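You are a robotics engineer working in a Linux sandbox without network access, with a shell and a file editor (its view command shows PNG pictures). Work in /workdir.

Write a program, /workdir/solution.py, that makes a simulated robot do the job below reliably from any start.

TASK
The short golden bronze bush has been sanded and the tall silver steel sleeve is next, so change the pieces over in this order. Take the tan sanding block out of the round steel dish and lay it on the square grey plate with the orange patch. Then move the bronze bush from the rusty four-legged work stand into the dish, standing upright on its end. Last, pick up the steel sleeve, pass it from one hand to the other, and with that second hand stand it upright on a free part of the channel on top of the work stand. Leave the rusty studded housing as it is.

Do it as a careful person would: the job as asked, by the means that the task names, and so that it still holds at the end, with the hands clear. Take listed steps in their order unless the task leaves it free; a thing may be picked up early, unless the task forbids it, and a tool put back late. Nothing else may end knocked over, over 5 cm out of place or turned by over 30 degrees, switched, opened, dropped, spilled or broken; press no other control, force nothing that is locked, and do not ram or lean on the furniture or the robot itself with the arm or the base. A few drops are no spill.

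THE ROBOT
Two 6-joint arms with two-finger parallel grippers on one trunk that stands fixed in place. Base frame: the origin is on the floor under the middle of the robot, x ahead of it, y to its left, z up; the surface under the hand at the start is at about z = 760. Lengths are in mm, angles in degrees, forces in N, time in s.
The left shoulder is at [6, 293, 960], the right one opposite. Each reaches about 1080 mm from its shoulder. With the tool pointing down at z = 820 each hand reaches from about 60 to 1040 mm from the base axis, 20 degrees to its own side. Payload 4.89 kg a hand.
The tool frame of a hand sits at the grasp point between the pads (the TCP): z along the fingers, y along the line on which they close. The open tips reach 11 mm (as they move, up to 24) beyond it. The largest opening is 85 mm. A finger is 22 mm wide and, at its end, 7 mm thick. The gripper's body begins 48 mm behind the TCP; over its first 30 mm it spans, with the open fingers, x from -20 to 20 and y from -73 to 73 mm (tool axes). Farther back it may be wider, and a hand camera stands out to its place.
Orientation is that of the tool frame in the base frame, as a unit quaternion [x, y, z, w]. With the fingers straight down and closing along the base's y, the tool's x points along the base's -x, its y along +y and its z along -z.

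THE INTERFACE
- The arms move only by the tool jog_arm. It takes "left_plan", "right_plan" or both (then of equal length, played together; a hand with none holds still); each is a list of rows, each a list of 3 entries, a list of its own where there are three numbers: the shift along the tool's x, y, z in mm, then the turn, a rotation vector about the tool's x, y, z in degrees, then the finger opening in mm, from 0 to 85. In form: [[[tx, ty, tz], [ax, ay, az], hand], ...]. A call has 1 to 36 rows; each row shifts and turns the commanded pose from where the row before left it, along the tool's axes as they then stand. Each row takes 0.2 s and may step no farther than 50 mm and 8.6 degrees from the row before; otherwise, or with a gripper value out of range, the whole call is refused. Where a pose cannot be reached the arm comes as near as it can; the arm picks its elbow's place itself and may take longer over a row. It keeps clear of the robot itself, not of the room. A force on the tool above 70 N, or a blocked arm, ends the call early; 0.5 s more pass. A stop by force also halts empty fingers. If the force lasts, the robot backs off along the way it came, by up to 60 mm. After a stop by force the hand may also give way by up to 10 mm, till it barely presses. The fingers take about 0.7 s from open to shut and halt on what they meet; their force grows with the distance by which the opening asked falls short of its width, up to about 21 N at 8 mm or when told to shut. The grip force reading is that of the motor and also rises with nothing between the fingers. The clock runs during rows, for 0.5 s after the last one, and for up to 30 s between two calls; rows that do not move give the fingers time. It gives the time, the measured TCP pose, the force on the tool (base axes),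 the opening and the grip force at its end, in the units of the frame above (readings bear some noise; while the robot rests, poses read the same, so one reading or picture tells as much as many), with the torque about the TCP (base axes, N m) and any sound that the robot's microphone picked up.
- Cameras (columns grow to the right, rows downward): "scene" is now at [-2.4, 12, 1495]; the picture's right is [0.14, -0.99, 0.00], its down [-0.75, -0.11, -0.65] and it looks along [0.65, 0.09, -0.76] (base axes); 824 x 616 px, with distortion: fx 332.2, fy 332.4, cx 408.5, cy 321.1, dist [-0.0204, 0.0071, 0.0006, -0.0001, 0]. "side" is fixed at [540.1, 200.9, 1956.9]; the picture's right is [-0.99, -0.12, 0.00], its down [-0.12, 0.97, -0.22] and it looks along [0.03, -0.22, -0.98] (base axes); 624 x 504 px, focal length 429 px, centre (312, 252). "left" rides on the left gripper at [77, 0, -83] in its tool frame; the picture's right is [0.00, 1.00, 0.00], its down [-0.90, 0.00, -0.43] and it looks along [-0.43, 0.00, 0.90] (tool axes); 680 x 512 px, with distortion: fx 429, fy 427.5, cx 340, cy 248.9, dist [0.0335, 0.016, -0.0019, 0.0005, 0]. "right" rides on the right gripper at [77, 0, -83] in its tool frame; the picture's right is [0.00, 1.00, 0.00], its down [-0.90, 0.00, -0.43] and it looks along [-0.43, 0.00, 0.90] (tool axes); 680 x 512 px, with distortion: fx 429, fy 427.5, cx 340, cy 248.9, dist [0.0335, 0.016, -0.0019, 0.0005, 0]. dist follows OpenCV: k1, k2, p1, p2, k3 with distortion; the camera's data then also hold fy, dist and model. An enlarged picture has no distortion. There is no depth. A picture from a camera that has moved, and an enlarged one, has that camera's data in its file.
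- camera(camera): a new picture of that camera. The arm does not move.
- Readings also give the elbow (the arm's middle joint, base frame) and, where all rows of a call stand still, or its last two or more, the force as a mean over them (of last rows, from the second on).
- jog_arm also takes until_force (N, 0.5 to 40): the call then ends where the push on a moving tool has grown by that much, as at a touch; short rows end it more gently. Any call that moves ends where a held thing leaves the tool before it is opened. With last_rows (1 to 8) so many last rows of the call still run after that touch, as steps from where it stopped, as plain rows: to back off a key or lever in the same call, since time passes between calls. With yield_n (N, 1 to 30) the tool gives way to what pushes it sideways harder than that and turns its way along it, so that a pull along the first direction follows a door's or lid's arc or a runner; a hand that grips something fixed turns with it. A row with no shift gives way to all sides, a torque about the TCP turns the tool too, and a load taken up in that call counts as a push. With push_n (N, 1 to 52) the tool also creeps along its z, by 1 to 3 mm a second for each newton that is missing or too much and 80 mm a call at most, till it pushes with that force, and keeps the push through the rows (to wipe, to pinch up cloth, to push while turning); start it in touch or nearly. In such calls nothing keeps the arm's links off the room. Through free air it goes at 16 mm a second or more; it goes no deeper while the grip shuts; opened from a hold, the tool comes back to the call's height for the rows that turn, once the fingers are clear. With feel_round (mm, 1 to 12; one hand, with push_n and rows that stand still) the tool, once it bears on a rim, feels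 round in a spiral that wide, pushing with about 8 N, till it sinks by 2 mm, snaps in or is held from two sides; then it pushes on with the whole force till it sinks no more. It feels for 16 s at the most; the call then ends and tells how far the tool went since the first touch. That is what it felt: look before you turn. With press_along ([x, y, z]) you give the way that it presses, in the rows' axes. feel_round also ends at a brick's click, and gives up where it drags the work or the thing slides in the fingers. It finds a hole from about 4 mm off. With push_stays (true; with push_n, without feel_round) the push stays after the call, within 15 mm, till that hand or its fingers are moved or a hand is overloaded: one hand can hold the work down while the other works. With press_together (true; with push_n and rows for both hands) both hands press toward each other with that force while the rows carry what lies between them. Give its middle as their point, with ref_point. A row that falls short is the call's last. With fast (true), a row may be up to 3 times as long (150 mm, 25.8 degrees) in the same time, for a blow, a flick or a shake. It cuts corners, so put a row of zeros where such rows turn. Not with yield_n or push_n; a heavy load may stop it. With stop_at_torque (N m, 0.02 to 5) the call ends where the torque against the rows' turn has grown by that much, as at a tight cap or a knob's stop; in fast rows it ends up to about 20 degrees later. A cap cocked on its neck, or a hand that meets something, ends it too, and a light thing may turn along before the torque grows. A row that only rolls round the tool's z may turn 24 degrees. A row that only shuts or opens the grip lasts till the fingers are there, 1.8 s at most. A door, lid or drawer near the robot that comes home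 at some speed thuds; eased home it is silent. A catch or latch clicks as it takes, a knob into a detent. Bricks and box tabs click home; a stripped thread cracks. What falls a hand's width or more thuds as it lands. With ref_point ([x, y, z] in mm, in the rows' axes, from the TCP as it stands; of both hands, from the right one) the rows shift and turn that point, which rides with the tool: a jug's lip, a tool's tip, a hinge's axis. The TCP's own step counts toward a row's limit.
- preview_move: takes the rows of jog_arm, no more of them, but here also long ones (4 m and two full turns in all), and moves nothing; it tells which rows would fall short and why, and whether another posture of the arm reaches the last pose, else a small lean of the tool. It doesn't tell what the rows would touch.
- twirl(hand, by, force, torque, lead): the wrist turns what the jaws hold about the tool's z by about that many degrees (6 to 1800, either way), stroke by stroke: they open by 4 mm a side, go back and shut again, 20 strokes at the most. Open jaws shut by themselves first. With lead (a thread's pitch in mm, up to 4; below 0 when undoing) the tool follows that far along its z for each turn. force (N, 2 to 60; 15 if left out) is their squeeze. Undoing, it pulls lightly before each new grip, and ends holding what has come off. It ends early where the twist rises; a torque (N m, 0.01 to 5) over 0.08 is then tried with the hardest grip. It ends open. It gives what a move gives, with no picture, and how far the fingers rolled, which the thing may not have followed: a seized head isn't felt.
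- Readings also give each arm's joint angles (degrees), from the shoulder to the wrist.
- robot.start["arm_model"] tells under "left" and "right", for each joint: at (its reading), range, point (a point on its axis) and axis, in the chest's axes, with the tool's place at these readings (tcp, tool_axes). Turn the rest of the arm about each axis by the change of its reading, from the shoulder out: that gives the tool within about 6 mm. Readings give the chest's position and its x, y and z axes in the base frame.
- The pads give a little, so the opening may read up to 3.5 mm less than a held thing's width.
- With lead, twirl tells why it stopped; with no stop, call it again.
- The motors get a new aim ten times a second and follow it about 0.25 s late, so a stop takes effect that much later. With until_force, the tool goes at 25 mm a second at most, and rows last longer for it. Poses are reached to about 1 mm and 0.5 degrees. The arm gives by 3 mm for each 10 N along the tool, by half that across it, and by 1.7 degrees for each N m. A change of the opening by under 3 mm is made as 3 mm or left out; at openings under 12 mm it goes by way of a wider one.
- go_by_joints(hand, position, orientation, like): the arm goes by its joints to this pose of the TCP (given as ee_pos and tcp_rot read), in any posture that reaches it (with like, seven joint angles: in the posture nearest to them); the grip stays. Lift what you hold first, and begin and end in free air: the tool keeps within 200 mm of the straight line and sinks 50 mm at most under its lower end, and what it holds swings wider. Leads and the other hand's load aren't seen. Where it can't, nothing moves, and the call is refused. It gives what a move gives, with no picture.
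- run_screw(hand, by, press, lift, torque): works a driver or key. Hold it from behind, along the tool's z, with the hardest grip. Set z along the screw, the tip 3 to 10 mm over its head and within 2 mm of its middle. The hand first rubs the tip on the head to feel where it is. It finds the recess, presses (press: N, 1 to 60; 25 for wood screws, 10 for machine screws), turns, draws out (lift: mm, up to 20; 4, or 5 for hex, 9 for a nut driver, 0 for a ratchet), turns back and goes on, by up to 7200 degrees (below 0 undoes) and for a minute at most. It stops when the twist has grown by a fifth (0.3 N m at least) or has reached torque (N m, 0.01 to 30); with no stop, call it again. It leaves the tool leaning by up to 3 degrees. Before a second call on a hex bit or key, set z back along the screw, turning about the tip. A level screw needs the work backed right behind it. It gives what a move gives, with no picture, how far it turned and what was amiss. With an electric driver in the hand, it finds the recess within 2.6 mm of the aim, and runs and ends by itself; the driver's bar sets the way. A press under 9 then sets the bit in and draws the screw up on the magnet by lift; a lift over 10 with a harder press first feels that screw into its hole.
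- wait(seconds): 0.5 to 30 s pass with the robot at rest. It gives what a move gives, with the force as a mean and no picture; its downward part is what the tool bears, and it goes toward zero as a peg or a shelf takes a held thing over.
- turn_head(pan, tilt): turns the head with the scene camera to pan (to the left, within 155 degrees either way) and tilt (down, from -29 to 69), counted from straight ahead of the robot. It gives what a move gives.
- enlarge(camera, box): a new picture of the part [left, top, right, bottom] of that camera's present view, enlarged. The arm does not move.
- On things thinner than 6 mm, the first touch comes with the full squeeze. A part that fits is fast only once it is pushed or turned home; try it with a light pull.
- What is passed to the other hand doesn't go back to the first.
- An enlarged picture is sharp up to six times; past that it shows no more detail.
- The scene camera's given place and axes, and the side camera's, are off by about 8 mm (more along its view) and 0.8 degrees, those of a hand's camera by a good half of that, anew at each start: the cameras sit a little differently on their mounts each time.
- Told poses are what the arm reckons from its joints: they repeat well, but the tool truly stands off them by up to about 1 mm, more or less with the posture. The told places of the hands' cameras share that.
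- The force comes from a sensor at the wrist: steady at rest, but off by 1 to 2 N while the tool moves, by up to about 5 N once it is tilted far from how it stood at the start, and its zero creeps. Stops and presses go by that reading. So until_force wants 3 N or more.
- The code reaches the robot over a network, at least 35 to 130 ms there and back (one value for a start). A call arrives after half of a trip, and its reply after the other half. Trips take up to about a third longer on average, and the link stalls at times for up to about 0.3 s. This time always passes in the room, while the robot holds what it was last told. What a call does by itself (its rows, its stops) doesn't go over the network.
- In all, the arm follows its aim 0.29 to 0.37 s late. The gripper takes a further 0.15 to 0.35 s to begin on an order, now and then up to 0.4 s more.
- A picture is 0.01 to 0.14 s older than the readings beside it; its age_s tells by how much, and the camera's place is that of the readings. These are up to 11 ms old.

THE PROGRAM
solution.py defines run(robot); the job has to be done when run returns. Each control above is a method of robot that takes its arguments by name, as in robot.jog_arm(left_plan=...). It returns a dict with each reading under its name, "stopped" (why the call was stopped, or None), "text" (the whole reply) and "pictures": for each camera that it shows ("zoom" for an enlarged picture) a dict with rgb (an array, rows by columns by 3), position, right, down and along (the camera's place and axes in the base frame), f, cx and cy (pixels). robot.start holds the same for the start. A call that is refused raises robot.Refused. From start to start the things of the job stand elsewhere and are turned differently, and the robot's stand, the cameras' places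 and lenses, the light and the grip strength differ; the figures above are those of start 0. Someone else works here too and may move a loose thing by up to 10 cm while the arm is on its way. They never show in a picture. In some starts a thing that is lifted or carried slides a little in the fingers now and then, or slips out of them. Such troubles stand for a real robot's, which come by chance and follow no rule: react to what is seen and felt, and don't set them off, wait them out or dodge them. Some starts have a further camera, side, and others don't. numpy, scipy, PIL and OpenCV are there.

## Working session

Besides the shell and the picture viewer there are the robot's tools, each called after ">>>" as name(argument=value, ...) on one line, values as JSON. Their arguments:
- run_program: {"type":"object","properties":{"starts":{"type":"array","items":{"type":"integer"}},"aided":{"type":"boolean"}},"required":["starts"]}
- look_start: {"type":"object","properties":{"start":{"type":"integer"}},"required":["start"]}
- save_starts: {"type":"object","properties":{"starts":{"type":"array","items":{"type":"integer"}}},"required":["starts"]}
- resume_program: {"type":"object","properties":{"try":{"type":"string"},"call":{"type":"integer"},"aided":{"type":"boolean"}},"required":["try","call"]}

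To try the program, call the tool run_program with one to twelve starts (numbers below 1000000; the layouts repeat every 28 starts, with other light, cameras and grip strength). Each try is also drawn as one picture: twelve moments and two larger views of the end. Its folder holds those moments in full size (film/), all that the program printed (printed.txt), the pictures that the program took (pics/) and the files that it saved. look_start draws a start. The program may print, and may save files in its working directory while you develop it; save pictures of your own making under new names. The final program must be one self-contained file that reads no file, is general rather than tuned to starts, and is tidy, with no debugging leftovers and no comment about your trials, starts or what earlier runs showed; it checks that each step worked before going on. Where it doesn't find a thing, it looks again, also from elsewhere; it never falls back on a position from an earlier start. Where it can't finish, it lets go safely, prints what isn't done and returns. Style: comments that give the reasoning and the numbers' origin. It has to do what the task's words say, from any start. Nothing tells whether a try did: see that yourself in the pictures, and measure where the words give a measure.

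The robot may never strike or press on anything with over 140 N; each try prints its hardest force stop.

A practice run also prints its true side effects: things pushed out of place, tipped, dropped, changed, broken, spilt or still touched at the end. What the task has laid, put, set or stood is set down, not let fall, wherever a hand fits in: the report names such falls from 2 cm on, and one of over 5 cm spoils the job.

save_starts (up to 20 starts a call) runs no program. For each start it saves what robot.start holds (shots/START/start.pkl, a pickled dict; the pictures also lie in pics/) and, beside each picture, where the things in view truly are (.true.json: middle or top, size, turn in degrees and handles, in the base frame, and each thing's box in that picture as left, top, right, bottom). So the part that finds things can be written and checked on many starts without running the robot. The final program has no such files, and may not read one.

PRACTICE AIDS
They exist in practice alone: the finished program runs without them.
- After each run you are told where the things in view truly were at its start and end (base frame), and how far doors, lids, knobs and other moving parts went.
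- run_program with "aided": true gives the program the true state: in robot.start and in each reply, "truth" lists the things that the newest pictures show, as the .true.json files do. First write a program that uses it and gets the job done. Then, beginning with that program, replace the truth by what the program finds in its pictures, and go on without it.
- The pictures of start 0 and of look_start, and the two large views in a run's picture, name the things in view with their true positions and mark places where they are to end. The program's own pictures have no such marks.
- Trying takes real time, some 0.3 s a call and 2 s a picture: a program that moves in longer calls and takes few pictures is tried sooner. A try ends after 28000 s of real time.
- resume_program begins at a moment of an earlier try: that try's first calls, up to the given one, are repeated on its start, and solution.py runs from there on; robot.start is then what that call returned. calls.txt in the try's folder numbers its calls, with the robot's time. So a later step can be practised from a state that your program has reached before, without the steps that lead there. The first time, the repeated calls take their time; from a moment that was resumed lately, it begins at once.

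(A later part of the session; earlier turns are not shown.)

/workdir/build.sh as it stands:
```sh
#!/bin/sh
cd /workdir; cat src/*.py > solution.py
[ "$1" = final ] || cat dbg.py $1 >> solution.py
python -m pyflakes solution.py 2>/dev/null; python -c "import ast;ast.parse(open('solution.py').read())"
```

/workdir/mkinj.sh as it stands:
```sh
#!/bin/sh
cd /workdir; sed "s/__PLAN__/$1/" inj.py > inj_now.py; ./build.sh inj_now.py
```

```bash
cd /workdir && head -330 src/f_job.py
```

```text
# ----------------------------------------------------------------------------------- the job

# Out of the head's sight of the bench, and well above all that stands on it.
PARKED = {"left": (450, 420, 1230, 0, 0), "right": (400, -300, 1230, 0, 0)}
# Views from 550 mm up that overlap three deep; the headings differ so that a camera's shift can
# be told from its turn. They are given for the left hand and mirrored for the right.
SURVEY = [(540, 340, 1200, 40, -20), (710, 330, 1190, 0, -5), (670, 130, 1190, -45, -15), (520, 140, 1200, -90, -25)]
# The sleeve weighs 12 N and hangs straight when held above its middle. The giver takes it 31 mm
# under its top and carries it so low that it would still be between the pads if it slid down to the
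# bench. The taker comes in flatter, 51 mm lower.
GIVER_HEIGHT, GIVER_TILT, GIVER_CRUISE = 54, 45, BENCH + 22
TAKER_HEIGHT, TAKER_TILT, TAKER_DROP = 8, 70, 51
# The bush is held where the fingers just clear the channel's low wall.
BUSH_HEIGHT, BUSH_TILT, BLOCK_TILT = 11, 35, -15
STEPS = {BLOCK: "lay the sanding block on the grey plate", BUSH: "stand the bronze bush in the dish",
         SLEEVE: "pass the steel sleeve from hand to hand and stand it on the channel"}


def attitudes(shape, tier):
    """How a thing may be turned: as it should stand (tier 0), fallen over (1) or aslant (2).
    The turns are spaced so that its ends move by about 8 mm from one to the next."""
    if shape is STAND:  # its low wall faces the robot
        return [[turned(yaw) for yaw in range(-45, 46, 3)], [], []][tier]
    if shape is PLATE:
        return [[turned(yaw) for yaw in range(0, 90, 6)], [], []][tier]
    if shape is DISH:
        return [[np.eye(3)], [], []][tier]
    step = 15 if shape is BUSH else 6
    if shape is BLOCK:
        return [[turned(yaw) for yaw in range(0, 180, step)], [],
                [turned(yaw, *lean) for yaw in range(0, 360, 9) for lean in ((12, 0), (24, 0), (0, 15), (0, 30))]][tier]
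    return [[np.eye(3)], [turned(yaw, 90) for yaw in range(0, 180, step)],
            [turned(yaw, lean) for lean in (20, 35, 50, 65, 78) for yaw in range(0, 360, step + 3)]][tier]


class Job:
    def __init__(self, robot):
        self.robot, self.readings = robot, dict(robot.start)
        self.left, self.right = self.arms = [Arm(robot, self.readings, name) for name in ("left", "right")]
        self.room = Room(self.arms)
        self.things = self.room.things
        self.mounts = {camera: np.zeros(6) for camera in ("left", "right", "scene")}
        self.grips = {}         # by arm, the grip that it holds with
        self.set_down = set()   # what has been set down by hand and not been lifted since
        self.missed = {}        # by shape, where a hand came for it in vain
        self.setbacks = 0       # how many tries have failed since the last grasp
        self.passed = False     # the left hand has had the sleeve from the right
        self.surveyed, self.overview = False, None

    # Looking

    def view(self, camera, reply, key):
        self.readings.update(reply)
        return View(reply["pictures"][key], self.mounts[camera]).without(np.vstack([arm.body() for arm in self.arms]))

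    def hand_view(self, arm):
        return self.view(arm.name, self.robot.camera(camera=arm.name), arm.name)

    def head_view(self, centre, reach):
        """The head's picture, enlarged to `reach` mm round a point."""
        pixel, depth = self.overview.project(np.array(centre, float))
        size = np.array(self.overview.free.shape[::-1])
        half = size / size[1] * np.clip(reach * self.overview.matrix[0, 0] / depth, size[1] / 12, size[1] / 2)
        middle = np.clip(pixel, half, size - half)
        box = [int(round(edge)) for edge in np.r_[middle - half, middle + half]]
        return self.view("scene", self.robot.enlarge(camera="scene", box=box), "zoom")

    def bench_views(self):
        return [self.head_view((640, y, BENCH + 50), 330) for y in (230, -190)]

    def survey_views(self):
        """Views of the whole bench from each free hand, with the camera's name."""
        for arm in self.arms:
            if not arm.load:
                for pose in SURVEY:
                    self.travel(arm, np.array(pose, float) * (1, arm.side, 1, arm.side, 1))
                    yield arm.name, self.hand_view(arm)
                self.park(arm)

    def close_views(self, point, count=3):
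        """Views of a point from 300 mm off, as steep as can be and at least 35 degrees apart."""
        arms = [arm for arm in self.arms if not arm.load]
        poses = poses_at(point, CAMERA_AT + 300 * CAMERA_AIM, range(-180, 180, 15), range(-25, 45, 10))
        aims = tool_axes(poses) @ CAMERA_AIM
        rays = np.insert(point - np.linspace(45, 260, 20)[:, None] * aims[:, None], 3, 0, axis=2)
        hidden = self.room.gaps(rays, without=STEPS).min(-1) < 8
        costs = []
        for arm in arms:  # the other arm makes way, unless it holds something
            gaps = self.room.gaps(arm.balls(poses, gripper_balls(WIDEST, WIDEST)), arm if len(arms) == 1 else None)
            costs.append(strain(arm, poses) + crowding(gaps - 30) + 40 * hidden
                         + 0.3 * poses[:, 4] + 0.03 * np.abs(poses[:, 3]))
        arm, cost = min(zip(arms, costs), key=lambda pair: np.sort(pair[1])[:10].mean())
        for other in arms:
            if other is not arm:
                self.park(other)
        views = []
        while len(views) < count and cost.min() < BARRED:
            self.travel(arm, poses[cost.argmin()])
            views.append(self.hand_view(arm))
            cost = cost + 3 * np.maximum(35 - np.degrees(np.arccos(np.clip(aims @ aims[cost.argmin()], -1, 1))), 0)
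        return views

    def footings(self, shape, around):
        """Middles of 140 mm tiles on which a thing may rest: everywhere, or just round a point."""
        floor = {STAND: CHANNEL_FLOOR, PLATE: PLATE_TOP, DISH: DISH_FLOOR}.get(shape, BENCH)
        tiles = [(x, y, floor) for x in np.arange(400, 1150, 140) for y in np.arange(-560, 600, 140)]
        if around is not None:
            tiles = [(*around[:2], floor)]
        if shape in STEPS:
            # The block is too long for the dish's floor and sits 4 mm up its wall.
            borne = [self.things[support].centre + 4 * UP * (shape is BLOCK and support is DISH)
                     for support in (DISH, PLATE) if support in self.things]
            borne += [self.things[STAND].placed(shift) for shift in square(140, 140)]
            tiles += [tile for tile in borne if around is None or np.linalg.norm((tile - around)[:2]) < 130]
        return np.array(tiles, float)

    def guesses(self, views, shape, around=None):
        """The likeliest places of a thing, the best first. Odd attitudes, which are many, are
        tried only while no plainer one convinces, and the oddest only round a point."""
        grain = 7 if shape is STAND else 4 if shape is BUSH else 5
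        found = []
        for tier in range(2 if around is None else 3):
            seeds = [Thing(shape, spot, axes) for axes in attitudes(shape, tier) for spot in self.footings(shape, around)]
            if shape in STEPS:
                seeds = [seed.resting(seed.centre) for seed in seeds]
            hits = search(views if shape in STEPS else views[:3], seeds, square(70, grain), grain, keep=8)
            for hit in (self.settled(views, hit) for hit in hits):
                hit.score -= 0.1 * sum(np.linalg.norm(hit.centre - spot) < 25 for spot in self.missed.get(shape, ()))
                found.append(hit)
            if shape in STEPS:  # it isn't inside the clutter or another thing
                found = [hit for hit in found if self.room.gaps(np.r_[hit.centre, 0][None], without=[shape]).min() > 4]
            if any(hit.score > SURE + 0.12 for hit in found):
                break
        return sorted(found, key=lambda hit: -hit.score)

    def settled(self, views, thing, grains=(3.0, 1.0)):
        """Refines a place as far as the views allow. One side tells where a thing rests and which
        way it points; only views from two sides tell its height and its lean."""
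        round_one = thing.shape is DISH or isinstance(thing.shape, Tube) and thing.lean() < UPRIGHT
        plain = fit(views, thing, spins=() if round_one else [UP], grains=grains)
        sides = [unit(view.position - thing.centre) for view in views if plain.in_sight([view]) > 0.5]
        if thing.shape not in STEPS or plain.score < 0.2 or not any(a @ b < 0.92 for a in sides for b in sides):
            return plain
        free = fit(views, plain, np.eye(3), plain.axes.T[:3 if thing.shape is BLOCK else 2], (4.0, 2.0, 1.0))
        # The levels that things rest on are at least 14 mm apart.
        slight = abs(free.lean() - plain.lean()) < UPRIGHT and abs(free.centre[2] - plain.centre[2]) < 7
        level = min(plain.lean(), 90 - plain.lean()) < 1
        return plain if slight and level or free.score < plain.score + 0.02 or free.foot() < BENCH - 4 else free

    def tracked(self, views, thing, rivals=100):
        """The thing, if the views show it about where it is thought to be. One that was moved along
        itself still fits there in part, so no place up to `rivals` away may fit clearly better."""
        near, far = (self.settled(views, search(views, [thing], square(reach, grain), grain)[0], (grain, 0.8))
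                     for reach, grain in ((10, 2), (rivals, 4)))
        fitting = [hit for hit in (near, far) if np.linalg.norm(hit.centre - thing.centre) < 15
                   and hit.score > max(FAIR, far.score - 0.1)]
        return fitting[0] if fitting else None

    def looks_for(self, last, views):
        """Ever more thorough looks for a thing: views, the point to search round, and the score
        that makes a guess worth a closer look."""
        yield views, None, SURE + 0.1 if len(views) < 3 else FAIR
        if last:
            yield self.close_views(last.centre), last.centre, FAIR
        yield self.bench_views() + [view for _, view in self.survey_views()], None, 0.15

    def confirmed(self, guess, views):
        """What three close views show round a guess, scored no better than all views bear out."""
        self.things[guess.shape] = guess  # the hand keeps off it while it looks
        close = self.close_views(guess.centre)
        del self.things[guess.shape]
        hits = [hit for hit in self.guesses(close, guess.shape, guess.centre) if hit.in_sight(close) > 2.3]
        for hit in hits:
            hit.score = min(hit.score, hit.scores(close + views, 2.0)[0] + 0.05)
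        return hits

    def find(self, shape, views, last):
        """Finds a thing. In one or two views, other edges can pass for it; so it counts as found
        only when it fits three views, taken from close by if need be."""
        for views, around, least in self.looks_for(last, views):
            guesses = [guess for guess in self.guesses(views, shape, around) if guess.score > least]
            hits = []
            for k, guess in enumerate(guesses[:5]):
                if all(np.linalg.norm(guess.centre - other.centre) > 40 for other in guesses[:k]):
                    clear = guess.score > SURE + 0.08 and guess.in_sight(views) > 2.5
                    hits += [guess] if clear else self.confirmed(guess, views)
                    if any(hit.score > SURE for hit in hits):
                        return max(hits, key=lambda hit: hit.score)
        if any(hit.score > FAIR for hit in hits):  # half hidden, it seems; the hand checks on its way
            return max(hits, key=lambda hit: hit.score)
        self.set_down.discard(shape)
        raise Stuck(f"the {shape.name} is nowhere to be seen")

    def locate(self, shape, views):
        """Finds a thing and notes its place. If that fails, the hands keep off its last place."""
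        last = thing = self.things.pop(shape, None)
        try:
            thing = self.find(shape, views, last)
        finally:
            self.things.pop(shape, None)
            if thing:
                self.things[shape] = thing.succeeding(last) if last and isinstance(shape, Tube) else thing

    def relocate(self, shape, views):
        self.locate(shape, views)
        if shape is STAND:
            self.survey_stand()
        self.make_way()

    def survey(self):
        """Calibrates the cameras, finds the things and maps the clutter."""
        self.readings.update(self.robot.turn_head(pan=0, tilt=45))  # it stays so, as calibrated
        self.make_way()
        self.overview = self.view("scene", self.robot.camera(camera="scene"), "scene")
        named = [("scene", view) for view in self.bench_views()] + list(self.survey_views())
        cameras, views = [name for name, _ in named], [view for _, view in named]
        self.mounts, agreeing = calibrate(views, cameras)
        if agreeing < 100:  # a sound survey has over a thousand
            raise Stuck("the cameras' views of the bench don't agree")
        self.room.map_bench(views)
        for shape in (STAND, DISH, PLATE, SLEEVE):
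            self.locate(shape, views)
        block = self.guesses(views, BLOCK, self.things[DISH].centre)
        if block and block[0].score > SURE:
            self.things[BLOCK] = block[0]
        else:
            self.locate(BLOCK, views)
        self.room.map_clutter()
        self.locate(BUSH, self.survey_stand())
        self.surveyed = True

    def survey_stand(self):
        """The gaps in the channel are a finger wide, so it is measured from close by."""
        for count in (2, 4):
            stand = self.things[STAND]
            views = self.close_views(stand.placed(np.array([0, 20, 40.0])), count) + [self.head_view(stand.centre, 200)]
            stand = self.things[STAND] = fit(views, stand, spins=[UP])
            seeds = [Thing(HOUSING, stand.placed(np.array([k * HOUSING_OFF, 0, HOUSING_TOP])),
                           stand.axes @ turned(0, k * HOUSING_LEAN)) for k in (-1, 1)]
            along = stand.axes[:, 1]
            housing = fit(views, search(views, seeds, np.outer(range(-CHANNEL_END, CHANNEL_END, 3), along), 3)[0], [along])
            if stand.score > SURE and housing.score > FAIR:
                self.things[HOUSING] = housing
                return views
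        raise Stuck("the channel and the housing can't be made out")

    def take_stock(self):
        """With the free hands out of the way, checks every loose thing and finds what has gone.
        What a loaded arm hides has to wait until that arm is free."""
        self.make_way()
        views = self.bench_views()
        for shape in (STAND, DISH, PLATE, BLOCK, BUSH, SLEEVE):
            thing = self.things.get(shape)
            if self.holder() and (not thing or thing.in_sight(views) < 1):
                continue
            seen = self.tracked(views, thing) or self.tracked([self.head_view(thing.centre, shape.bound + 70)], thing)
            if not seen or np.linalg.norm(seen.centre - thing.centre) > 9:  # less may be the head's own error
                self.relocate(shape, views)

    # Moving

    def travel(self, arm, goal):
        own = gripper_balls(arm.width(), arm.width())
        if arm.follow(self.room.route(arm, arm.pose(), goal, own)):
            raise Setback(f"the {arm.name} arm met something on its way")

    def carry(self, arm, goal, cruise):
        """Takes a load along. While the sleeve is low, it may slide down to the bench and still be
        between the pads. So there the hand goes slowly and stops when the weight comes off it,
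        rather than drag the sleeve over."""
        arm.go(raised(arm.pose(), 18), 5)  # takes up the weight first
        shape, own = arm.load.shape, np.vstack([gripper_balls(arm.width(), arm.width()), arm.load.balls()])
        route = self.room.route(arm, arm.pose(), goal, own, arm.load, cruise)
        low = BENCH + 90 + arm.pose()[2] - arm.held().foot() if shape is SLEEVE else 0
        for guarded, poses in itertools.groupby(route, lambda pose: pose[2] < low):
            if arm.follow(list(poses), **({"until_force": 6} if guarded else {})):
                self.check_load(arm)
                held = arm.held()
                if held.lean() < 10 and held.foot() < BENCH + 8:  # it stands up to a lean of 13
                    self.release(arm, Place(None, np.r_[held.centre[:2], BENCH], 0))
                raise Setback(f"the {shape.name} slid in the fingers or touched something")

    def park(self, arm):
        goal = np.array(PARKED[arm.name], float)
        if np.abs(arm.pose() - goal).max() > 5:
            self.travel(arm, goal)
        if arm.opening != WIDEST:
            arm.fingers(WIDEST)

    def make_way(self):
        for arm in self.arms:
            if not arm.load:
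                self.park(arm)

    def holder(self):
        return next((arm for arm in self.arms if arm.load), None)

    def grasp(self, grip):
        """Comes to a thing in short guarded stages, sees after each that it is still there, and
        closes on it. No stage is long enough to push the sleeve over, should it have been moved."""
        arm, shape = grip.arm, grip.load.shape
        self.travel(arm, backed(grip.pose, RUN_UP))
        if arm.opening != grip.opening:
            arm.fingers(grip.opening)
        pose = grip.pose
        try:
            for stage in (RUN_UP, 80, 52, 26, 0):
                if stage < RUN_UP and arm.go(backed(pose, stage), 5, until_force=6):
                    raise Setback(f"the {arm.name} hand touched something on its way to the {shape.name}")
                # From closer than 50 mm a thing overfills the picture, which then only tells
                # whether it is midway between the fingers.
                thing = self.things[shape]
                seen = self.tracked([self.hand_view(arm)], thing, 100 if stage > 50 else 8)
                play = 2 + (grip.opening - grip.width) / 4
                if not seen or stage < 50 and abs((seen.centre - thing.centre) @ tool_axes(pose)[:, 1]) > play:
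                    self.missed.setdefault(shape, []).append(thing.centre)
                    raise Setback(f"the {shape.name} isn't where it was")
                if any(other.emptied() for other in self.arms):
                    raise Setback(f"the {shape.name} slipped before it was handed over")
                if stage > 50:
                    self.things[shape], spin = seen, seen.axes @ thing.axes.T
                    aim = pose_of(seen.centre + spin @ (pose[:3] - thing.centre), spin @ tool_axes(pose))
                    if abs(wrapped(aim[3] - grip.pose[3])) > 12:
                        raise Setback(f"the {shape.name} is turned another way than it seemed")
                    pose = aim
            arm.fingers(0)
            if not grip.width - 4 < arm.width() < grip.width + 6:  # the pads give by up to 3.5 mm
                raise Setback(f"the {arm.name} hand got no proper hold of the {shape.name}")
```

```bash
cd /workdir && tail -n +331 src/f_job.py
```

```text
        except Setback:
            self.room.failed.append(pose)
            arm.fingers(grip.opening)
            arm.go(backed(pose, RUN_UP), 10)
            raise
        del self.things[shape]
        arm.load, arm.load_width = grip.load, arm.width()
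        self.grips[arm] = grip._replace(pose=pose)
        self.set_down.discard(shape)
        self.setbacks = 0
        if grip.hoist:
            arm.go(raised(pose, grip.hoist), 8)
            self.check_load(arm)

    def check_load(self, arm):
        """Measures how the load now sits: it may have slid down or swung between the pads.
        Returns the views, with the load left out of them."""
        held, (position, axes) = arm.held(), arm.frame()
        views = [self.hand_view(arm), self.head_view(held.centre, 190)]
        swings = [Rotation.from_rotvec(angle * axes[:, 1], degrees=True).as_matrix() for angle in range(-32, 33, 4)]
        seeds = [Thing(held.shape, position + swing @ (held.centre - position), swing @ held.axes) for swing in swings]
        shifts = np.array([on * np.cross(axes[:, 1], UP) - down * UP for on in range(-12, 13, 3)
                           for down in range(-9, 80 if held.shape is SLEEVE else 25, 3)])
        seen = fit(views, search(views, seeds, shifts, 3)[0], axes.T[[0, 2]], [axes[:, 1]])
        if seen.score > max(SURE, held.scores(views, 2.0)[0] + 0.05):
            arm.hold(seen)
            self.grips[arm] = self.grips[arm]._replace(load=arm.load)
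        return [view.without(arm.held().balls()) for view in views]

    def place_for(self, shape):
        if shape is BLOCK:
            return Place(PLATE, self.things[PLATE].centre, 28)
        if shape is BUSH:
            return Place(DISH, self.things[DISH].centre, 50)  # 22 mm over the dish's rim
        stand = self.things[STAND]
        housing = stand.local(self.things[HOUSING].centre)[1]
        side = -np.copysign(1, housing)  # half way from the housing's flank to the farther end
        return Place(STAND, stand.placed(np.array([0, (housing + side * (55 + CHANNEL_END)) / 2, 0])), 40)

    def plan(self, thing, grips, final=True):
        """The cheapest of these grips, and the place to take the thing to with it: its own, if
        `final`, or else the open bench, where it can be gripped anew."""
        spare = self.room.spare_place(thing)
        detour = 1000 if thing.shape in self.set_down else 50  # not twice running
        places = [(0, self.place_for(thing.shape))] * final + [(detour, spare)]
        places += [(detour + 100, spare._replace(lean=90))] * (thing.shape is not BLOCK)
        plans = [(grip.cost + self.room.setting(grip, place)[0] + surcharge, grip, place)
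                 for grip in grips for surcharge, place in places]
        cost, grip, place = min(plans, key=lambda plan: plan[0], default=(BARRED, None, None))
        if cost >= BARRED:
            raise Stuck(f"no hand has room to take the {thing.shape.name} and set it down")
        return grip, place

    def put(self, arm, place):
        """Carries the load to its place, checks both, and lowers it until it touches."""
        shape = arm.load.shape
        pose = self.room.setting(self.grips[arm], place)[1]
        cruise = min(place.spot[2], PLATE_TOP) + place.hover
        self.carry(arm, raised(pose, place.hover), cruise)
        for height in (10, 0):
            views = self.check_load(arm)
            support = place.support and self.tracked(views, self.things[place.support])
            if place.support and not support:
                aside = self.room.spare_place(arm.held())._replace(hover=cruise - BENCH)
                self.carry(arm, raised(self.room.setting(self.grips[arm], aside)[1], aside.hover), cruise)
                self.relocate(place.support, self.bench_views())
                raise Setback(f"the {place.support.name} isn't where it was")
            if place.support in (DISH, PLATE):
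                place = place._replace(spot=support.centre)
            pose = self.room.poses_for(self.grips[arm], place, [pose[3]])[0]
            if height:
                arm.go(np.r_[pose[:2], max(arm.pose()[2], pose[2] + height), pose[3:]], 8)
                if arm.go(raised(pose, height), 5, until_force=4):
                    break
        touched = arm.go(raised(pose, -12), 2, until_force=4)
        if not touched or arm.held().foot() > place.spot[2] + 12:
            self.room.failed.append(pose)
            arm.go(raised(arm.pose(), 30), 6)
            raise Setback(f"the {shape.name} didn't come to rest at the right height")
        self.release(arm, place)

    def release(self, arm, place):
        """Opens the hand on a load that rests in its place, and draws back."""
        thing, grip = arm.held(), self.grips.pop(arm)
        flat = turned(bearing(thing.axes[:, 2 if place.lean else 0]), place.lean)
        self.things[thing.shape] = Thing(thing.shape, thing.centre, flat).resting(np.r_[thing.centre[:2], place.spot[2]])
        self.set_down.add(thing.shape)
        arm.load = None
        arm.fingers(grip.opening)
        arm.go(backed(arm.pose(), 25), 5)
        arm.go(backed(arm.pose(), RUN_UP - 25), 15)

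    def put_away(self, arm, final=True):
        self.put(arm, self.plan(arm.held(), [self.grips[arm]], final)[1])

    def fetch(self, shape, arms, height, tilt, final=True):
        """Picks a thing up and takes it to its place or, failing that, into the open. `arms` tells
        which hands may do it, and the surcharge for each."""
        thing = self.things[shape]
        grips = [grip._replace(cost=grip.cost + surcharge) for arm, surcharge in arms.items()
                 for grip in self.room.grips(arm, thing, height, tilt)[:60]]
        grip, _ = self.plan(thing, grips, final)
        self.grasp(grip)
        self.put_away(grip.arm, final)

    def hand_over(self):
        """The right hand picks the sleeve up and gives it to the left, which reaches the channel."""
        giver, taker = self.right, self.left
        if giver.load:
            grip = self.grips[giver]
        else:
            sleeve = self.things[SLEEVE]
            grips = self.room.grips(giver, sleeve, GIVER_HEIGHT, GIVER_TILT) if sleeve.lean() < UPRIGHT else []
            grip = min((grip for grip in grips if 35 <= grip.pose[4] <= 55), default=None,
                       key=lambda grip: grip.cost + 0.1 * abs(wrapped(grip.pose[3] - 70)))
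            if not grip:  # it lies, or is hemmed in: first stand it up in the open
                return self.fetch(SLEEVE, {giver: 0, taker: 60}, GIVER_HEIGHT, GIVER_TILT, final=False)
        pose = self.room.meeting(grip, taker, TAKER_TILT, TAKER_DROP, self.place_for(SLEEVE).spot)
        if not giver.load:
            self.grasp(grip)
        self.carry(giver, pose, GIVER_CRUISE)
        self.check_load(giver)
        sleeve = self.things[SLEEVE] = giver.held()
        try:
            height = giver.frame()[0][2] - TAKER_DROP - sleeve.centre[2]
            grips = self.room.grips(taker, sleeve, height, TAKER_TILT) if sleeve.lean() < UPRIGHT else []
            grip = next((grip for grip in grips if grip.pose[4] >= 60), None)
            if grip:
                self.grasp(grip)
        finally:
            self.things.pop(SLEEVE, None)
        if not grip:  # it sits badly in the right hand, which has to take it anew
            return self.put_away(giver, final=False)
        giver.load, self.passed = None, True
        giver.fingers(WIDEST)
        giver.go(backed(giver.pose(), RUN_UP), 15)
        self.park(giver)
        self.check_load(taker)
        self.put_away(taker)

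    def after_slip(self, arm):
        """Rises clear of a thing that has slipped and looks for it, first of all straight below."""
        thing, arm.load = arm.held(), None
        below = np.arange(thing.foot(), BENCH - 10, -5.0)
        column = np.c_[np.tile(thing.centre[:2], (len(below), 1)), below, np.zeros(len(below))]
        floor = below[np.argmax(self.room.gaps(column[:, None]).min(-1) < 4)]
        self.things[thing.shape] = thing.resting(np.r_[thing.centre[:2], max(floor, BENCH)])
        arm.go(raised(backed(arm.pose(), 40), 60), 10, until_force=10)
        self.make_way()
        self.relocate(thing.shape, self.bench_views())

    # The order of work

    def done(self, shape):
        """Whether a thing was set down by hand and now stands or lies flat, well within its place."""
        if shape not in self.set_down or shape not in self.things or shape is SLEEVE and not self.passed:
            return False
        thing, place = self.things[shape], self.place_for(shape)
        off = thing.resting(place.spot).centre - thing.centre
        return thing.lean() < UPRIGHT and abs(off[2]) < 7 and np.hypot(*off[:2]) < 28

    def advance(self):
        """Sees how things stand and does the first step that isn't done; False if there is none."""
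        for arm in self.arms:
            if arm.emptied():
                self.after_slip(arm)
        holder = self.holder()
        if holder:
            self.check_load(holder)
            if self.setbacks > 2:  # a fresh start, with both hands free to look
                self.put_away(holder, final=False)
                return True
        self.take_stock()
        shape = holder.load.shape if holder else next((shape for shape in STEPS if not self.done(shape)), None)
        if shape is SLEEVE and not self.passed and holder is not self.left:
            self.hand_over()
        elif holder:
            self.put_away(holder, final=shape is not SLEEVE or self.passed)
        elif shape is SLEEVE:  # what was passed doesn't go back
            self.fetch(SLEEVE, {self.left: 0}, TAKER_HEIGHT, TAKER_TILT)
        elif shape is BUSH:
            self.fetch(BUSH, dict.fromkeys(self.arms, 0), BUSH_HEIGHT, BUSH_TILT)
        elif shape is BLOCK:
            self.fetch(BLOCK, dict.fromkeys(self.arms, 0), 0, BLOCK_TILT)
        return shape is not None

    def work(self):
        for _ in range(30):
            try:
                if not self.surveyed:
                    self.survey()
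                if not self.advance():
                    return
            except Setback as setback:
                print(f"Trying again: {setback}.")
                self.setbacks += 1
                if self.setbacks > 7:
                    break
                self.readings.update(self.robot.wait(seconds=3))  # what has fallen comes to rest
        raise Stuck("too many tries went wrong")

    def leave(self):
        """Sets down on the open bench whatever a hand still holds, and takes both hands clear."""
        for arm in self.arms:
            for _ in range(3):
                try:
                    if arm.emptied():
                        arm.load = None
                    if arm.load:
                        self.put_away(arm, final=False)
                    self.park(arm)
                    break
                except (Setback, Stuck, self.robot.Refused) as why:
                    print(f"The {arm.name} hand isn't clear yet: {why}.")


def run(robot):
    job = Job(robot)
    try:
        job.work()
        print("Done: the block is on the plate, the bush in the dish and the sleeve on the channel.")
    except (Stuck, Setback, robot.Refused) as why:
        print(f"Can't finish: {why}.")
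        for shape, step in STEPS.items():
            if not job.done(shape):
                print(f"Not done: {step}.")
    job.leave()
```

```bash
cd /workdir && ./mkinj.sh "[('block',None,0.25,0.8),('bush',None,0.1,0.9),('sleeve','left',0.25,0.95)]" && cat dbg.py && cat lg.sh ev.sh && ls runs | tail -5
```

```text
# ---- development logging (not part of the final program)
import time as _time, pickle as _pickle, traceback as _tb
np.set_printoptions(precision=1, suppress=True, linewidth=200)
_LOG = open('log.txt', 'w')
_J = []
def _l(*a):
    print(f"[{_J[0].readings['time_s']:6.1f}]" if _J else '', *a, file=_LOG, flush=True)
def _t(t):
    return 'None' if t is None else f"{t.shape.name.split()[-1]}{t.centre} lean{t.lean():.0f} yaw{bearing(t.axes[:, 2 if t.lean() > 6 and t.shape is not BLOCK else 0]):.0f} s{t.score:.2f}"
def _wrap(cls, name, show):
    f = getattr(cls, name)
    def g(self, *a, **k):
        t = _time.process_time()
        try:
            r = f(self, *a, **k)
        except Exception as e:
            _l(name, 'RAISED', repr(e)); raise
        s = show(self, r, *a, **k)
        if s: _l(name, s, f'({_time.process_time() - t:.1f}s)' if _time.process_time() - t > 1 else '')
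        return r
    setattr(cls, name, g)
_lv = []
def _view(s, r, cam, reply, key):
    _lv[:] = _lv[-1:] + [r]
    _pickle.dump(dict(key=key, cam=cam, pos=r.told[0], hiding=np.vstack([a.body() for a in s.arms]), time=s.readings['time_s']), _VF); _VF.flush()
_VF = open('views.pkl', 'wb')
_wrap(Job, 'view', _view)
_wrap(Job, 'guesses', lambda s, r, v, sh, around=None: f"{len(v)}v {around} " + ' | '.join(_t(t) for t in r[:3]))
_settled = Job.settled
def _s2(self, *a, **k):
    _last[:] = _last[-1], _settled(self, *a, **k); return _last[-1]
_last = [None]
Job.settled = _s2
_wrap(Job, 'tracked', lambda s, r, v, t, *a: f"{len(v)}v {'OK' if r else 'NO'} {_t(_last[-2])} d{_last[-2].centre - t.centre} vis{t.in_sight(v):.1f} far{_last[-1].score:.2f}@{np.linalg.norm(_last[-1].centre - t.centre):.0f}")
_wrap(Job, 'check_load', lambda s, r, arm: f"{_t(arm.held())} in tool {arm.load.centre} s{arm.held().scores(_lv[-2:], 2.0)[0]:.2f}")
_wrap(Job, 'survey_stand', lambda s, r: _pickle.dump(s.mounts, open('mounts.pkl', 'wb')) or f"{_t(s.things[STAND])} {_t(s.things[HOUSING])} mounts {s.mounts}")
_wrap(Room, 'map_clutter', lambda s, r: (_pickle.dump((s.clutter[:, :, ::2].astype(np.float16), s.bare, s.fence), open('clutter.pkl', 'wb')), 'ok')[1])
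_wrap(Room, 'grips', lambda s, r, arm, *a: f"{arm.name} {len(r)} " + ' | '.join(f"{g.cost:.0f} {g.pose[3:]} o{g.opening:.0f}" for g in r[:3]))
_wrap(Room, 'meeting', lambda s, r, *a: f"{r}")
_wrap(Room, 'route', lambda s, r, arm, a, b, own, load=None, cruise=0: f"{arm.name} {len(r)} rows to {b} gap {s.gaps(arm.balls(r, own), arm, [load.shape] if load else []).min(-1)[::max(1, len(r) // 8)].round()}" + (f" via {r[::max(1, len(r) // 6), :3].round().astype(int).tolist()}" if load else ''))
_wrap(Arm, 'jog', lambda s, r, rows, **k: f"{s.name} {len(rows)} {s.pose()} w{s.width():.1f} F{np.array(s.readings[s.name + '_ft_force'])} {(s.readings['stopped'] or '')[:60]}")
_g = Job.grasp
def _g2(self, grip):
    _l('GRASP', grip.arm.name, grip.load.shape.name, f'{grip.cost:.0f}', grip.pose, grip.opening, grip.width, round(grip.hoist)); return _g(self, grip)
Job.grasp = _g2
_i = Job.__init__
def _i2(self, robot):
    _i(self, robot); _J.append(self)
Job.__init__ = _i2
_st = Setback.__init__
def _st2(self, *a):
    _l('SETBACK', *a); _st(self, *a)
Setback.__init__ = _st2
_wrap(Job, 'plan', lambda s, r, *a, **k: f"{r[0].cost:.0f} {r[1].support and r[1].support.name} {r[1].spot} lean{r[1].lean}")
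#!/bin/sh
# lg.sh RUN [from-time] : compact log
awk -v t=${2:-0} '{s=$0; sub(/^\[ */,"",s); if (s+0>=t) print}' /workdir/runs/$1/log.txt | grep -v -E "${3:-route (left|right) [0-9]+ rows to \[ *4[05]0\.}" | sed 's/  */ /g; s/\[ /[/g' | cut -c1-${4:-260}
#!/bin/sh
# ev.sh RUN : events only
for d in /workdir/runs/$1*; do echo "== $(basename $d)"; grep -E "${2:-NO |SETBACK|GRASP|Stuck}" $d/log.txt | sed 's/  */ /g; s/\[ /[/g' | cut -c1-${3:-130}; done
019_start15
019_start16
019_start17
019_start25
019_start3
```

>>> run_program(starts=[18,19,20,21,22,24])

```text
start 18: the program ran to its end; ended at 404 s after 201 calls; force stops 0; side effects: bush tipped; picture: runs/020_start18/film.png
truly, at the start (base frame, mm): sanding block middle [580.0, 0.0, 793.0], turned -90.0 degrees; motor base plate middle [443.0, -315.0, 767.0], turned -106.0 degrees; bronze bush middle [933.0, 107.0, 990.0], turned -90.0 degrees; nut dish top [580.0, 0.0, 774.0], turned -90.0 degrees; shaft sleeve middle [405.0, 143.0, 845.0], turned -65.0 degrees; work stand channel top [951.0, 40.0, 965.0], turned -75.0 degrees; lattice gate middle [576.0, -686.0, 1183.0], turned to 0.0 degrees (shut 32.0, open -35.0)
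truly, at the end (base frame, mm): sanding block middle [443.0, -316.0, 789.0], turned -110.0 degrees; motor base plate middle [443.0, -315.0, 767.0], turned -106.0 degrees; bronze bush middle [581.0, -1.0, 799.0], turned 66.0 degrees; nut dish top [581.0, 0.0, 774.0], turned -90.0 degrees; shaft sleeve middle [934.0, 106.0, 1050.0], turned -29.0 degrees; lattice gate middle [576.0, -686.0, 1183.0], turned to 0.0 degrees (shut 32.0, open -35.0); slatted gate leaf middle [464.0, -741.0, 1186.0], turned to 0.0 degrees (shut 0.0, open 170.0)
truly, parts that move: lattice gate turns from 32 (shut) to -35 (open) degrees: 0 at the start, 0 to 0 on the way, 0 at the end; slatted gate leaf turns from 0 (shut) to 170 (open) degrees: 0 at the start, 0 to 0 on the way, 0 at the end
INJECT block [ 496.8 -193.8  817.1]
Trying again: let go for practice.
INJECT bush [738.3  47.5 914.4]
Trying again: let go for practice.
INJECT sleeve [ 815.1  126.5 1105.5]
Trying again: let go for practice.
Done: the block is on the plate, the bush in the dish and the sleeve on the channel.

start 19: the program ran to its end; ended at 415 s after 196 calls; force stops 0; side effects: shaft sleeve tipped; shaft sleeve was dropped, not set down; shaft sleeve was let fall 6 cm into its place; picture: runs/020_start19/film.png
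truly, at the start (base frame, mm): sanding block middle [580.0, 0.0, 793.0], turned -90.0 degrees; motor base plate middle [462.0, -341.0, 767.0], turned 173.0 degrees; bronze bush middle [933.0, 107.0, 990.0], turned -90.0 degrees; nut dish top [580.0, 0.0, 774.0], turned -90.0 degrees; shaft sleeve middle [571.0, 214.0, 845.0], turned 99.0 degrees; lattice gate middle [577.0, -686.0, 1183.0], turned to 0.0 degrees (shut 32.0, open -35.0)
truly, at the end (base frame, mm): sanding block middle [463.0, -341.0, 789.0], turned -110.0 degrees; motor base plate middle [462.0, -341.0, 767.0], turned 173.0 degrees; bronze bush middle [580.0, 0.0, 799.0], turned -71.0 degrees; nut dish top [580.0, 0.0, 774.0], turned -90.0 degrees; shaft sleeve middle [931.0, 84.0, 1010.0], turned 170.0 degrees; lattice gate middle [577.0, -686.0, 1183.0], turned to 0.0 degrees (shut 32.0, open -35.0); slatted gate leaf middle [464.0, -741.0, 1186.0], turned to 0.0 degrees (shut 0.0, open 170.0)
truly, parts that move: lattice gate turns from 32 (shut) to -35 (open) degrees: 0 at the start, 0 to 0 on the way, 0 at the end; slatted gate leaf turns from 0 (shut) to 170 (open) degrees: 0 at the start, 0 to 0 on the way, 0 at the end
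INJECT block [ 513.  -194.   817.9]
Trying again: let go for practice.
INJECT bush [762.3  56.  994.6]
Trying again: let go for practice.
INJECT sleeve [ 903.3  112.2 1123.9]
Trying again: let go for practice.
Can't finish: no hand has room to take the steel sleeve and set it down.
Not done: pass the steel sleeve from hand to hand and stand it on the channel.

start 20: the program ran to its end; ended at 184 s after 70 calls; force stops 0; side effects: sanding block was let fall 3 cm into its place; picture: runs/020_start20/film.png
truly, at the start (base frame, mm): sanding block middle [530.0, 50.0, 793.0], turned -90.0 degrees; motor base plate middle [466.0, -277.0, 767.0], turned -43.0 degrees; bronze bush middle [883.0, 157.0, 990.0], turned -90.0 degrees; nut dish top [530.0, 50.0, 774.0], turned -90.0 degrees; shaft sleeve middle [515.0, 354.0, 845.0], turned 108.0 degrees
truly, at the end (base frame, mm): sanding block middle [477.0, -222.0, 789.0], turned -90.0 degrees; motor base plate middle [466.0, -277.0, 767.0], turned -43.0 degrees; bronze bush middle [883.0, 157.0, 990.0], turned -90.0 degrees; nut dish top [530.0, 50.0, 774.0], turned -90.0 degrees; shaft sleeve middle [515.0, 354.0, 845.0], turned 108.0 degrees; lattice gate middle [526.0, -636.0, 1183.0], turned to 0.0 degrees (shut 32.0, open -35.0); slatted gate leaf middle [414.0, -691.0, 1186.0], turned to 0.0 degrees (shut 0.0, open 170.0)
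truly, parts that move: lattice gate turns from 32 (shut) to -35 (open) degrees: 0 at the start, 0 to 0 on the way, 0 at the end; slatted gate leaf turns from 0 (shut) to 170 (open) degrees: 0 at the start, 0 to 0 on the way, 0 at the end
INJECT block [ 477.5 -222.6  817.9]
Trying again: let go for practice.
Can't finish: no hand has room to take the sanding block and set it down.
Not done: lay the sanding block on the grey plate.
Not done: stand the bronze bush in the dish.
Not done: pass the steel sleeve from hand to hand and stand it on the channel.

start 21: the program ran to its end; ended at 190 s after 70 calls; force stops 0; side effects: none; picture: runs/020_start21/film.png
truly, at the start (base frame, mm): sanding block middle [580.0, 100.0, 793.0], turned -90.0 degrees; motor base plate middle [517.0, -249.0, 767.0], turned 174.0 degrees; bronze bush middle [933.0, 207.0, 990.0], turned -90.0 degrees; nut dish top [580.0, 100.0, 774.0], turned -90.0 degrees; shaft sleeve middle [503.0, 387.0, 845.0], turned -105.0 degrees; work stand channel top [951.0, 140.0, 965.0], turned -75.0 degrees; lattice gate middle [576.0, -586.0, 1183.0], turned to 0.0 degrees (shut 32.0, open -35.0)
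truly, at the end (base frame, mm): sanding block middle [530.0, -136.0, 783.0], turned -80.0 degrees; motor base plate middle [517.0, -249.0, 767.0], turned 174.0 degrees; bronze bush middle [933.0, 207.0, 990.0], turned -90.0 degrees; nut dish top [580.0, 100.0, 774.0], turned -90.0 degrees; shaft sleeve middle [503.0, 387.0, 845.0], turned -105.0 degrees; work stand channel top [951.0, 140.0, 965.0], turned -75.0 degrees; lattice gate middle [576.0, -586.0, 1183.0], turned to 0.0 degrees (shut 32.0, open -35.0); slatted gate leaf middle [464.0, -641.0, 1186.0], turned to 0.0 degrees (shut 0.0, open 170.0)
truly, parts that move: lattice gate turns from 32 (shut) to -35 (open) degrees: 0 at the start, 0 to 0 on the way, 0 at the end; slatted gate leaf turns from 0 (shut) to 170 (open) degrees: 0 at the start, 0 to 0 on the way, 0 at the end
INJECT block [ 537.  -140.6  816.1]
Trying again: let go for practice.
Can't finish: no hand has room to take the sanding block and set it down.
Not done: lay the sanding block on the grey plate.
Not done: stand the bronze bush in the dish.
Not done: pass the steel sleeve from hand to hand and stand it on the channel.

start 22: the program ran to its end; ended at 611 s after 292 calls; force stops 0; side effects: none; picture: runs/020_start22/film.png
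truly, at the start (base frame, mm): sanding block middle [530.0, 50.0, 793.0], turned -90.0 degrees; motor base plate middle [491.0, -270.0, 767.0], turned -71.0 degrees; bronze bush middle [883.0, 157.0, 990.0], turned -90.0 degrees; nut dish top [530.0, 50.0, 774.0], turned -90.0 degrees; shaft sleeve middle [454.0, 337.0, 845.0], turned 30.0 degrees; work stand channel top [901.0, 90.0, 965.0], turned -75.0 degrees
truly, at the end (base frame, mm): sanding block middle [490.0, -270.0, 789.0], turned -100.0 degrees; motor base plate middle [491.0, -270.0, 767.0], turned -71.0 degrees; bronze bush middle [509.0, 58.0, 799.0], turned -30.0 degrees; nut dish top [502.0, 38.0, 774.0], turned -106.0 degrees; shaft sleeve middle [882.0, 158.0, 1050.0], turned 26.0 degrees; lattice gate middle [526.0, -636.0, 1183.0], turned to 0.0 degrees (shut 32.0, open -35.0); slatted gate leaf middle [414.0, -691.0, 1186.0], turned to 0.0 degrees (shut 0.0, open 170.0)
truly, parts that move: lattice gate turns from 32 (shut) to -35 (open) degrees: 0 at the start, 0 to 0 on the way, 0 at the end; slatted gate leaf turns from 0 (shut) to 170 (open) degrees: 0 at the start, 0 to 0 on the way, 0 at the end
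INJECT block [516.4 -64.7 849.5]
Trying again: let go for practice.
INJECT bush [596.   70.2 859.3]
Trying again: let go for practice.
INJECT sleeve [ 708.6  139.6 1036.5]
Trying again: let go for practice.
Trying again: the steel sleeve isn't where it was.
Done: the block is on the plate, the bush in the dish and the sleeve on the channel.

start 24: the program ran to its end; ended at 200 s after 78 calls; force stops 0; side effects: none; picture: runs/020_start24/film.png
truly, at the start (base frame, mm): sanding block middle [580.0, 0.0, 793.0], turned -90.0 degrees; motor base plate middle [444.0, -402.0, 767.0], turned -92.0 degrees; bronze bush middle [933.0, 107.0, 990.0], turned -90.0 degrees; nut dish top [580.0, 0.0, 774.0], turned -90.0 degrees; shaft sleeve middle [533.0, 422.0, 845.0], turned -11.0 degrees; lattice gate middle [576.0, -686.0, 1183.0], turned to 0.0 degrees (shut 32.0, open -35.0)
truly, at the end (base frame, mm): sanding block middle [544.0, -110.0, 798.0], turned -105.0 degrees; motor base plate middle [444.0, -402.0, 767.0], turned -92.0 degrees; bronze bush middle [933.0, 107.0, 990.0], turned -90.0 degrees; nut dish top [580.0, 0.0, 774.0], turned -90.0 degrees; shaft sleeve middle [533.0, 422.0, 845.0], turned -11.0 degrees; lattice gate middle [576.0, -686.0, 1183.0], turned to 0.0 degrees (shut 32.0, open -35.0); slatted gate leaf middle [464.0, -741.0, 1186.0], turned to 0.0 degrees (shut 0.0, open 170.0)
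truly, parts that move: lattice gate turns from 32 (shut) to -35 (open) degrees: 0 at the start, 0 to 0 on the way, 0 at the end; slatted gate leaf turns from 0 (shut) to 170 (open) degrees: 0 at the start, 0 to 0 on the way, 0 at the end
INJECT block [548.6 -94.5 850.1]
Trying again: let go for practice.
Can't finish: no hand has room to take the sanding block and set it down.
Not done: lay the sanding block on the grey plate.
Not done: stand the bronze bush in the dish.
Not done: pass the steel sleeve from hand to hand and stand it on the channel.
```

```bash
cd /workdir && for s in 20 21 24; do echo == $s; ./lg.sh 020_start$s 120 | tail -22; done
```

```text
== 20
[143.7] jog left 5 [951.8 184.2 1103.1 -44.7 34.8] w85.0 F[1.9 -0.2 -0.4] 
[143.7] guesses 3v [1058.1 78.5 980. ] block[1072.7 110.5 990.7] lean27 yaw42 s0.63 | block[1043.2 110.8 999.7] lean26 yaw32 s0.60 | block[1052.9 121.6 1001. ] lean26 yaw-30 s0.58 (6.4s)
[154.0] jog left 15 [450.6 421.3 1229.6 -0.1 0.2] w85.0 F[0.2 -0.6 0. ] 
[154.0] tracked 2v OK stand[901. 89.2 965. ] lean0 yaw15 s0.69 d[-0.2 -0.7 0. ] vis2.0 far0.69@1 
[154.0] tracked 2v OK dish[529.9 49.1 774. ] lean0 yaw0 s0.67 d[0.2 0.4 0. ] vis2.0 far0.67@0 
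[154.0] tracked 2v OK plate[465.5 -277.9 774. ] lean0 yaw47 s0.44 d[-0.2 -0.2 0. ] vis1.0 far0.36@9 
[154.0] tracked 2v NO block[1065.7 101.5 990.7] lean27 yaw42 s0.00 d[-7. -9. 0.] vis0.0 far0.32@55 
[154.0] tracked 1v NO block[1076.8 119.7 990.7] lean27 yaw47 s0.32 d[4.1 9.2 0. ] vis1.0 far0.55@116 
[154.0] guesses 2v None block[1041.8 49. 980. ] lean0 yaw104 s0.66 | block[1058.3 79.9 980. ] lean0 yaw17 s0.66 | block[476.4 -221.7 789. ] lean0 yaw90 s0.63 (11.3s)
[154.0] route left 15 rows to [935.9 155. 1103.4 -45. 35. ] gap [100. 100. 100. 100. 100. 100. 100. 93. 85. 94. 100. 89. 70. 68. 42.] 
[169.9] jog left 15 [934.9 153.9 1100.8 -45.2 34.5] w85.0 F[1.5 -0.3 0.6] 
[169.9] route left 3 rows to [932.6 112.1 1127.5 -30. 25. ] gap [56. 61. 43.] 
[171.6] jog left 3 [932.6 113.6 1127.9 -29.6 25.4] w85.0 F[1.5 -0.9 -0.1] 
[171.6] route left 5 rows to [966.9 178.8 1103.4 -60. 35. ] gap [61. 66. 70. 66. 64.] 
[173.5] jog left 5 [967.4 177.7 1102.5 -60.3 35.2] w85.0 F[1. 0.2 0.6] 
[173.5] guesses 3v [1041.8 49. 980. ] block[1053. 104.6 997.7] lean26 yaw40 s0.70 | block[1061.8 109.9 997.1] lean26 yaw40 s0.68 | block[1076. 112.4 993.7] lean26 yaw-84 s0.67 (6.1s)
[183.8] jog left 16 [449.9 419.8 1231.3 0. -0.2] w85.0 F[0.5 -0.8 0.4] 
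[183.8] tracked 2v OK bush[884.1 156.5 990. ] lean0 yaw0 s0.49 d[0. -0.3 0. ] vis2.0 far0.49@0 
[183.8] tracked 2v OK sleeve[515.7 353.4 845. ] lean0 yaw0 s0.64 d[-0.2 -0.1 0. ] vis1.0 far0.64@0 
[183.8] grips left 0 
[183.8] grips right 0 
[183.8] plan RAISED Stuck('no hand has room to take the sanding block and set it down')
== 21
[142.9] jog left 4 [932.7 169. 1104. -60.1 35. ] w85.0 F[0. 0.8 1.6] 
[142.9] guesses 3v [1008. 39.2 980. ] block[1102.9 168. 1002.4] lean27 yaw-33 s0.42 | block[1069.4 139.5 1001.1] lean26 yaw-54 s0.39 | block[1111.7 153.9 993.8] lean27 yaw33 s0.38 (7.8s)
[155.1] jog left 16 [450.3 418. 1230.9 -0.1 -0.1] w85.0 F[0.2 0.7 0.3] 
[155.1] tracked 2v OK stand[950.1 138.4 965. ] lean0 yaw15 s0.66 d[-1.9 -0.8 0. ] vis2.0 far0.66@2 
[155.1] tracked 2v OK dish[580.7 99.9 774. ] lean0 yaw0 s0.57 d[0.6 0.2 0. ] vis2.0 far0.57@1 
[155.1] tracked 2v OK plate[516.5 -247.6 774. ] lean0 yaw84 s0.48 d[0. 0.1 0. ] vis1.3 far0.47@0 
[155.1] tracked 2v NO block[1095.9 159. 1002.4] lean27 yaw-33 s0.00 d[-7. -9. 0.] vis0.0 far0.00@136 
[155.1] tracked 1v NO block[1098.8 159.1 1002.4] lean27 yaw-32 s0.23 d[-4.1 -8.8 0. ] vis1.0 far0.38@112 
[155.1] guesses 2v None block[1007.7 40.2 980. ] lean0 yaw8 s0.51 | block[535.2 -135.9 775. ] lean0 yaw104 s0.44 | block[833.9 31.5 980. ] lean0 yaw105 s0.37 (11.3s)
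[155.1] route left 15 rows to [863. 1.4 1103.4 15. 35. ] gap [100. 100. 100. 100. 100. 100. 100. 93. 97. 100. 90. 78. 93. 80. 86.] 
[172.1] jog left 15 [864.5 4.6 1103.1 15.1 35.1] w85.0 F[0.3 -0.2 1.1] 
[172.1] route left 6 rows to [877.9 115.1 1103.4 -30. 35. ] gap [76. 72. 66. 63. 61. 52.] 
[175.3] jog left 6 [877.4 114.4 1102.1 -29.7 35. ] w85.0 F[0.4 0.3 1.2] 
[175.3] route left 4 rows to [932.8 170. 1103.4 -60. 35. ] gap [57. 56. 58. 53.] 
[177.1] jog left 4 [932.3 169.7 1103.6 -60.2 35.2] w85.0 F[0.4 1.2 1.2] 
[177.1] guesses 3v [1007.7 40.2 980. ] block[1073.1 153.4 1004.3] lean26 yaw-36 s0.41 | block[1066. 140.6 1001.4] lean26 yaw-56 s0.39 | block[1101.8 156. 996.7] lean26 yaw55 s0.34 (7.5s)
[189.7] jog left 16 [451.2 419.6 1232.6 0.1 -0.2] w85.0 F[-0.2 0.1 -0.1] 
[189.7] tracked 2v OK bush[931.9 205.4 990. ] lean0 yaw0 s0.34 d[-2. -0.5 0. ] vis1.3 far0.40@97 
[189.7] tracked 2v OK sleeve[504.6 386.3 845. ] lean0 yaw0 s0.64 d[0. -0. 0.] vis1.0 far0.64@0 
[189.7] grips left 0 
[189.7] grips right 0 
[189.7] plan RAISED Stuck('no hand has room to take the sanding block and set it down')
== 24
[149.9] guesses 3v [972.6 68.5 980. ] block[1075.3 150.9 1001.9] lean22 yaw-50 s0.49 | block[1024.3 89.8 995.9] lean31 yaw104 s0.43 | block[1031.4 61.9 996.1] lean31 yaw101 s0.38 (9.8s)
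[164.3] jog left 14 [453. 423.7 1228.3 -0.5 0. ] w85.0 F[-0.2 -0.2 -0.4] 
[164.3] tracked 2v OK stand[950. 39. 965.] lean0 yaw15 s0.65 d[-0.9 0.2 0. ] vis2.0 far0.65@1 
[164.3] tracked 2v OK dish[580.2 -1.1 774. ] lean0 yaw0 s0.49 d[0.4 -0. 0. ] vis2.0 far0.49@0 
[164.3] tracked 2v OK plate[443.8 -402.1 774. ] lean0 yaw-2 s0.67 d[0. 0.2 0. ] vis1.0 far0.67@0 
[164.3] tracked 2v NO block[1068.2 141.9 1001.9] lean22 yaw-50 s0.00 d[-7. -9. 0.] vis0.0 far0.00@136 
[164.3] tracked 1v NO block[1088.9 130.6 1001.9] lean22 yaw-45 s0.19 d[13.7 -20.3 0. ] vis1.0 far0.46@163 
[164.3] guesses 2v None block[972.6 67.9 980. ] lean0 yaw11 s0.55 | block[728.9 233.9 775. ] lean0 yaw117 s0.37 | block[629.5 320.4 775. ] lean0 yaw126 s0.37 (11.0s)
[164.3] route left 13 rows to [850.7 100.6 1127.5 -15. 25. ] gap [100. 100. 100. 100. 100. 100. 100. 100. 100. 100. 100. 100. 90.] 
[179.5] jog left 13 [850.8 101.3 1129.1 -14.9 24.9] w85.0 F[-0.8 -0.1 0.8] 
[179.5] route left 6 rows to [897.6 197.7 1103.4 -60. 35. ] gap [93. 87. 86. 83. 82. 78.] 
[182.4] jog left 6 [898.2 197.3 1103.8 -59.7 35.3] w85.0 F[-1. 0.6 0.7] 
[182.4] route left 10 rows to [827.8 29.2 1103.4 15. 35. ] gap [81. 82. 79. 74. 73. 71. 72. 73. 72. 73.] 
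[186.2] jog left 10 [827.7 31.2 1103. 14.6 34.8] w85.0 F[-0.2 -0.8 1.1] 
[186.2] guesses 3v [972.6 67.9 980. ] block[1022.5 96.1 995.7] lean31 yaw102 s0.44 | block[1071.3 148.5 1001.1] lean24 yaw-46 s0.44 | block[1083.6 120.7 993. ] lean32 yaw38 s0.33 (9.5s)
[199.3] jog left 14 [448.1 417.3 1231.1 0.3 0.2] w85.0 F[0.2 0.2 -0.7] 
[199.3] tracked 2v NO bush[933.4 106.1 990. ] lean0 yaw0 s0.06 d[0.4 0.5 0. ] vis0.6 far0.27@53 
[199.3] tracked 1v OK bush[933.3 106.2 990. ] lean0 yaw0 s0.55 d[0.4 0.5 0. ] vis1.0 far0.55@1 
[199.3] tracked 2v OK sleeve[533.4 420.4 845. ] lean0 yaw0 s0.65 d[-0.1 -0.3 0. ] vis1.0 far0.65@0 
[199.3] grips left 0 
[199.3] grips right 0 
[199.3] plan RAISED Stuck('no hand has room to take the sanding block and set it down')
```

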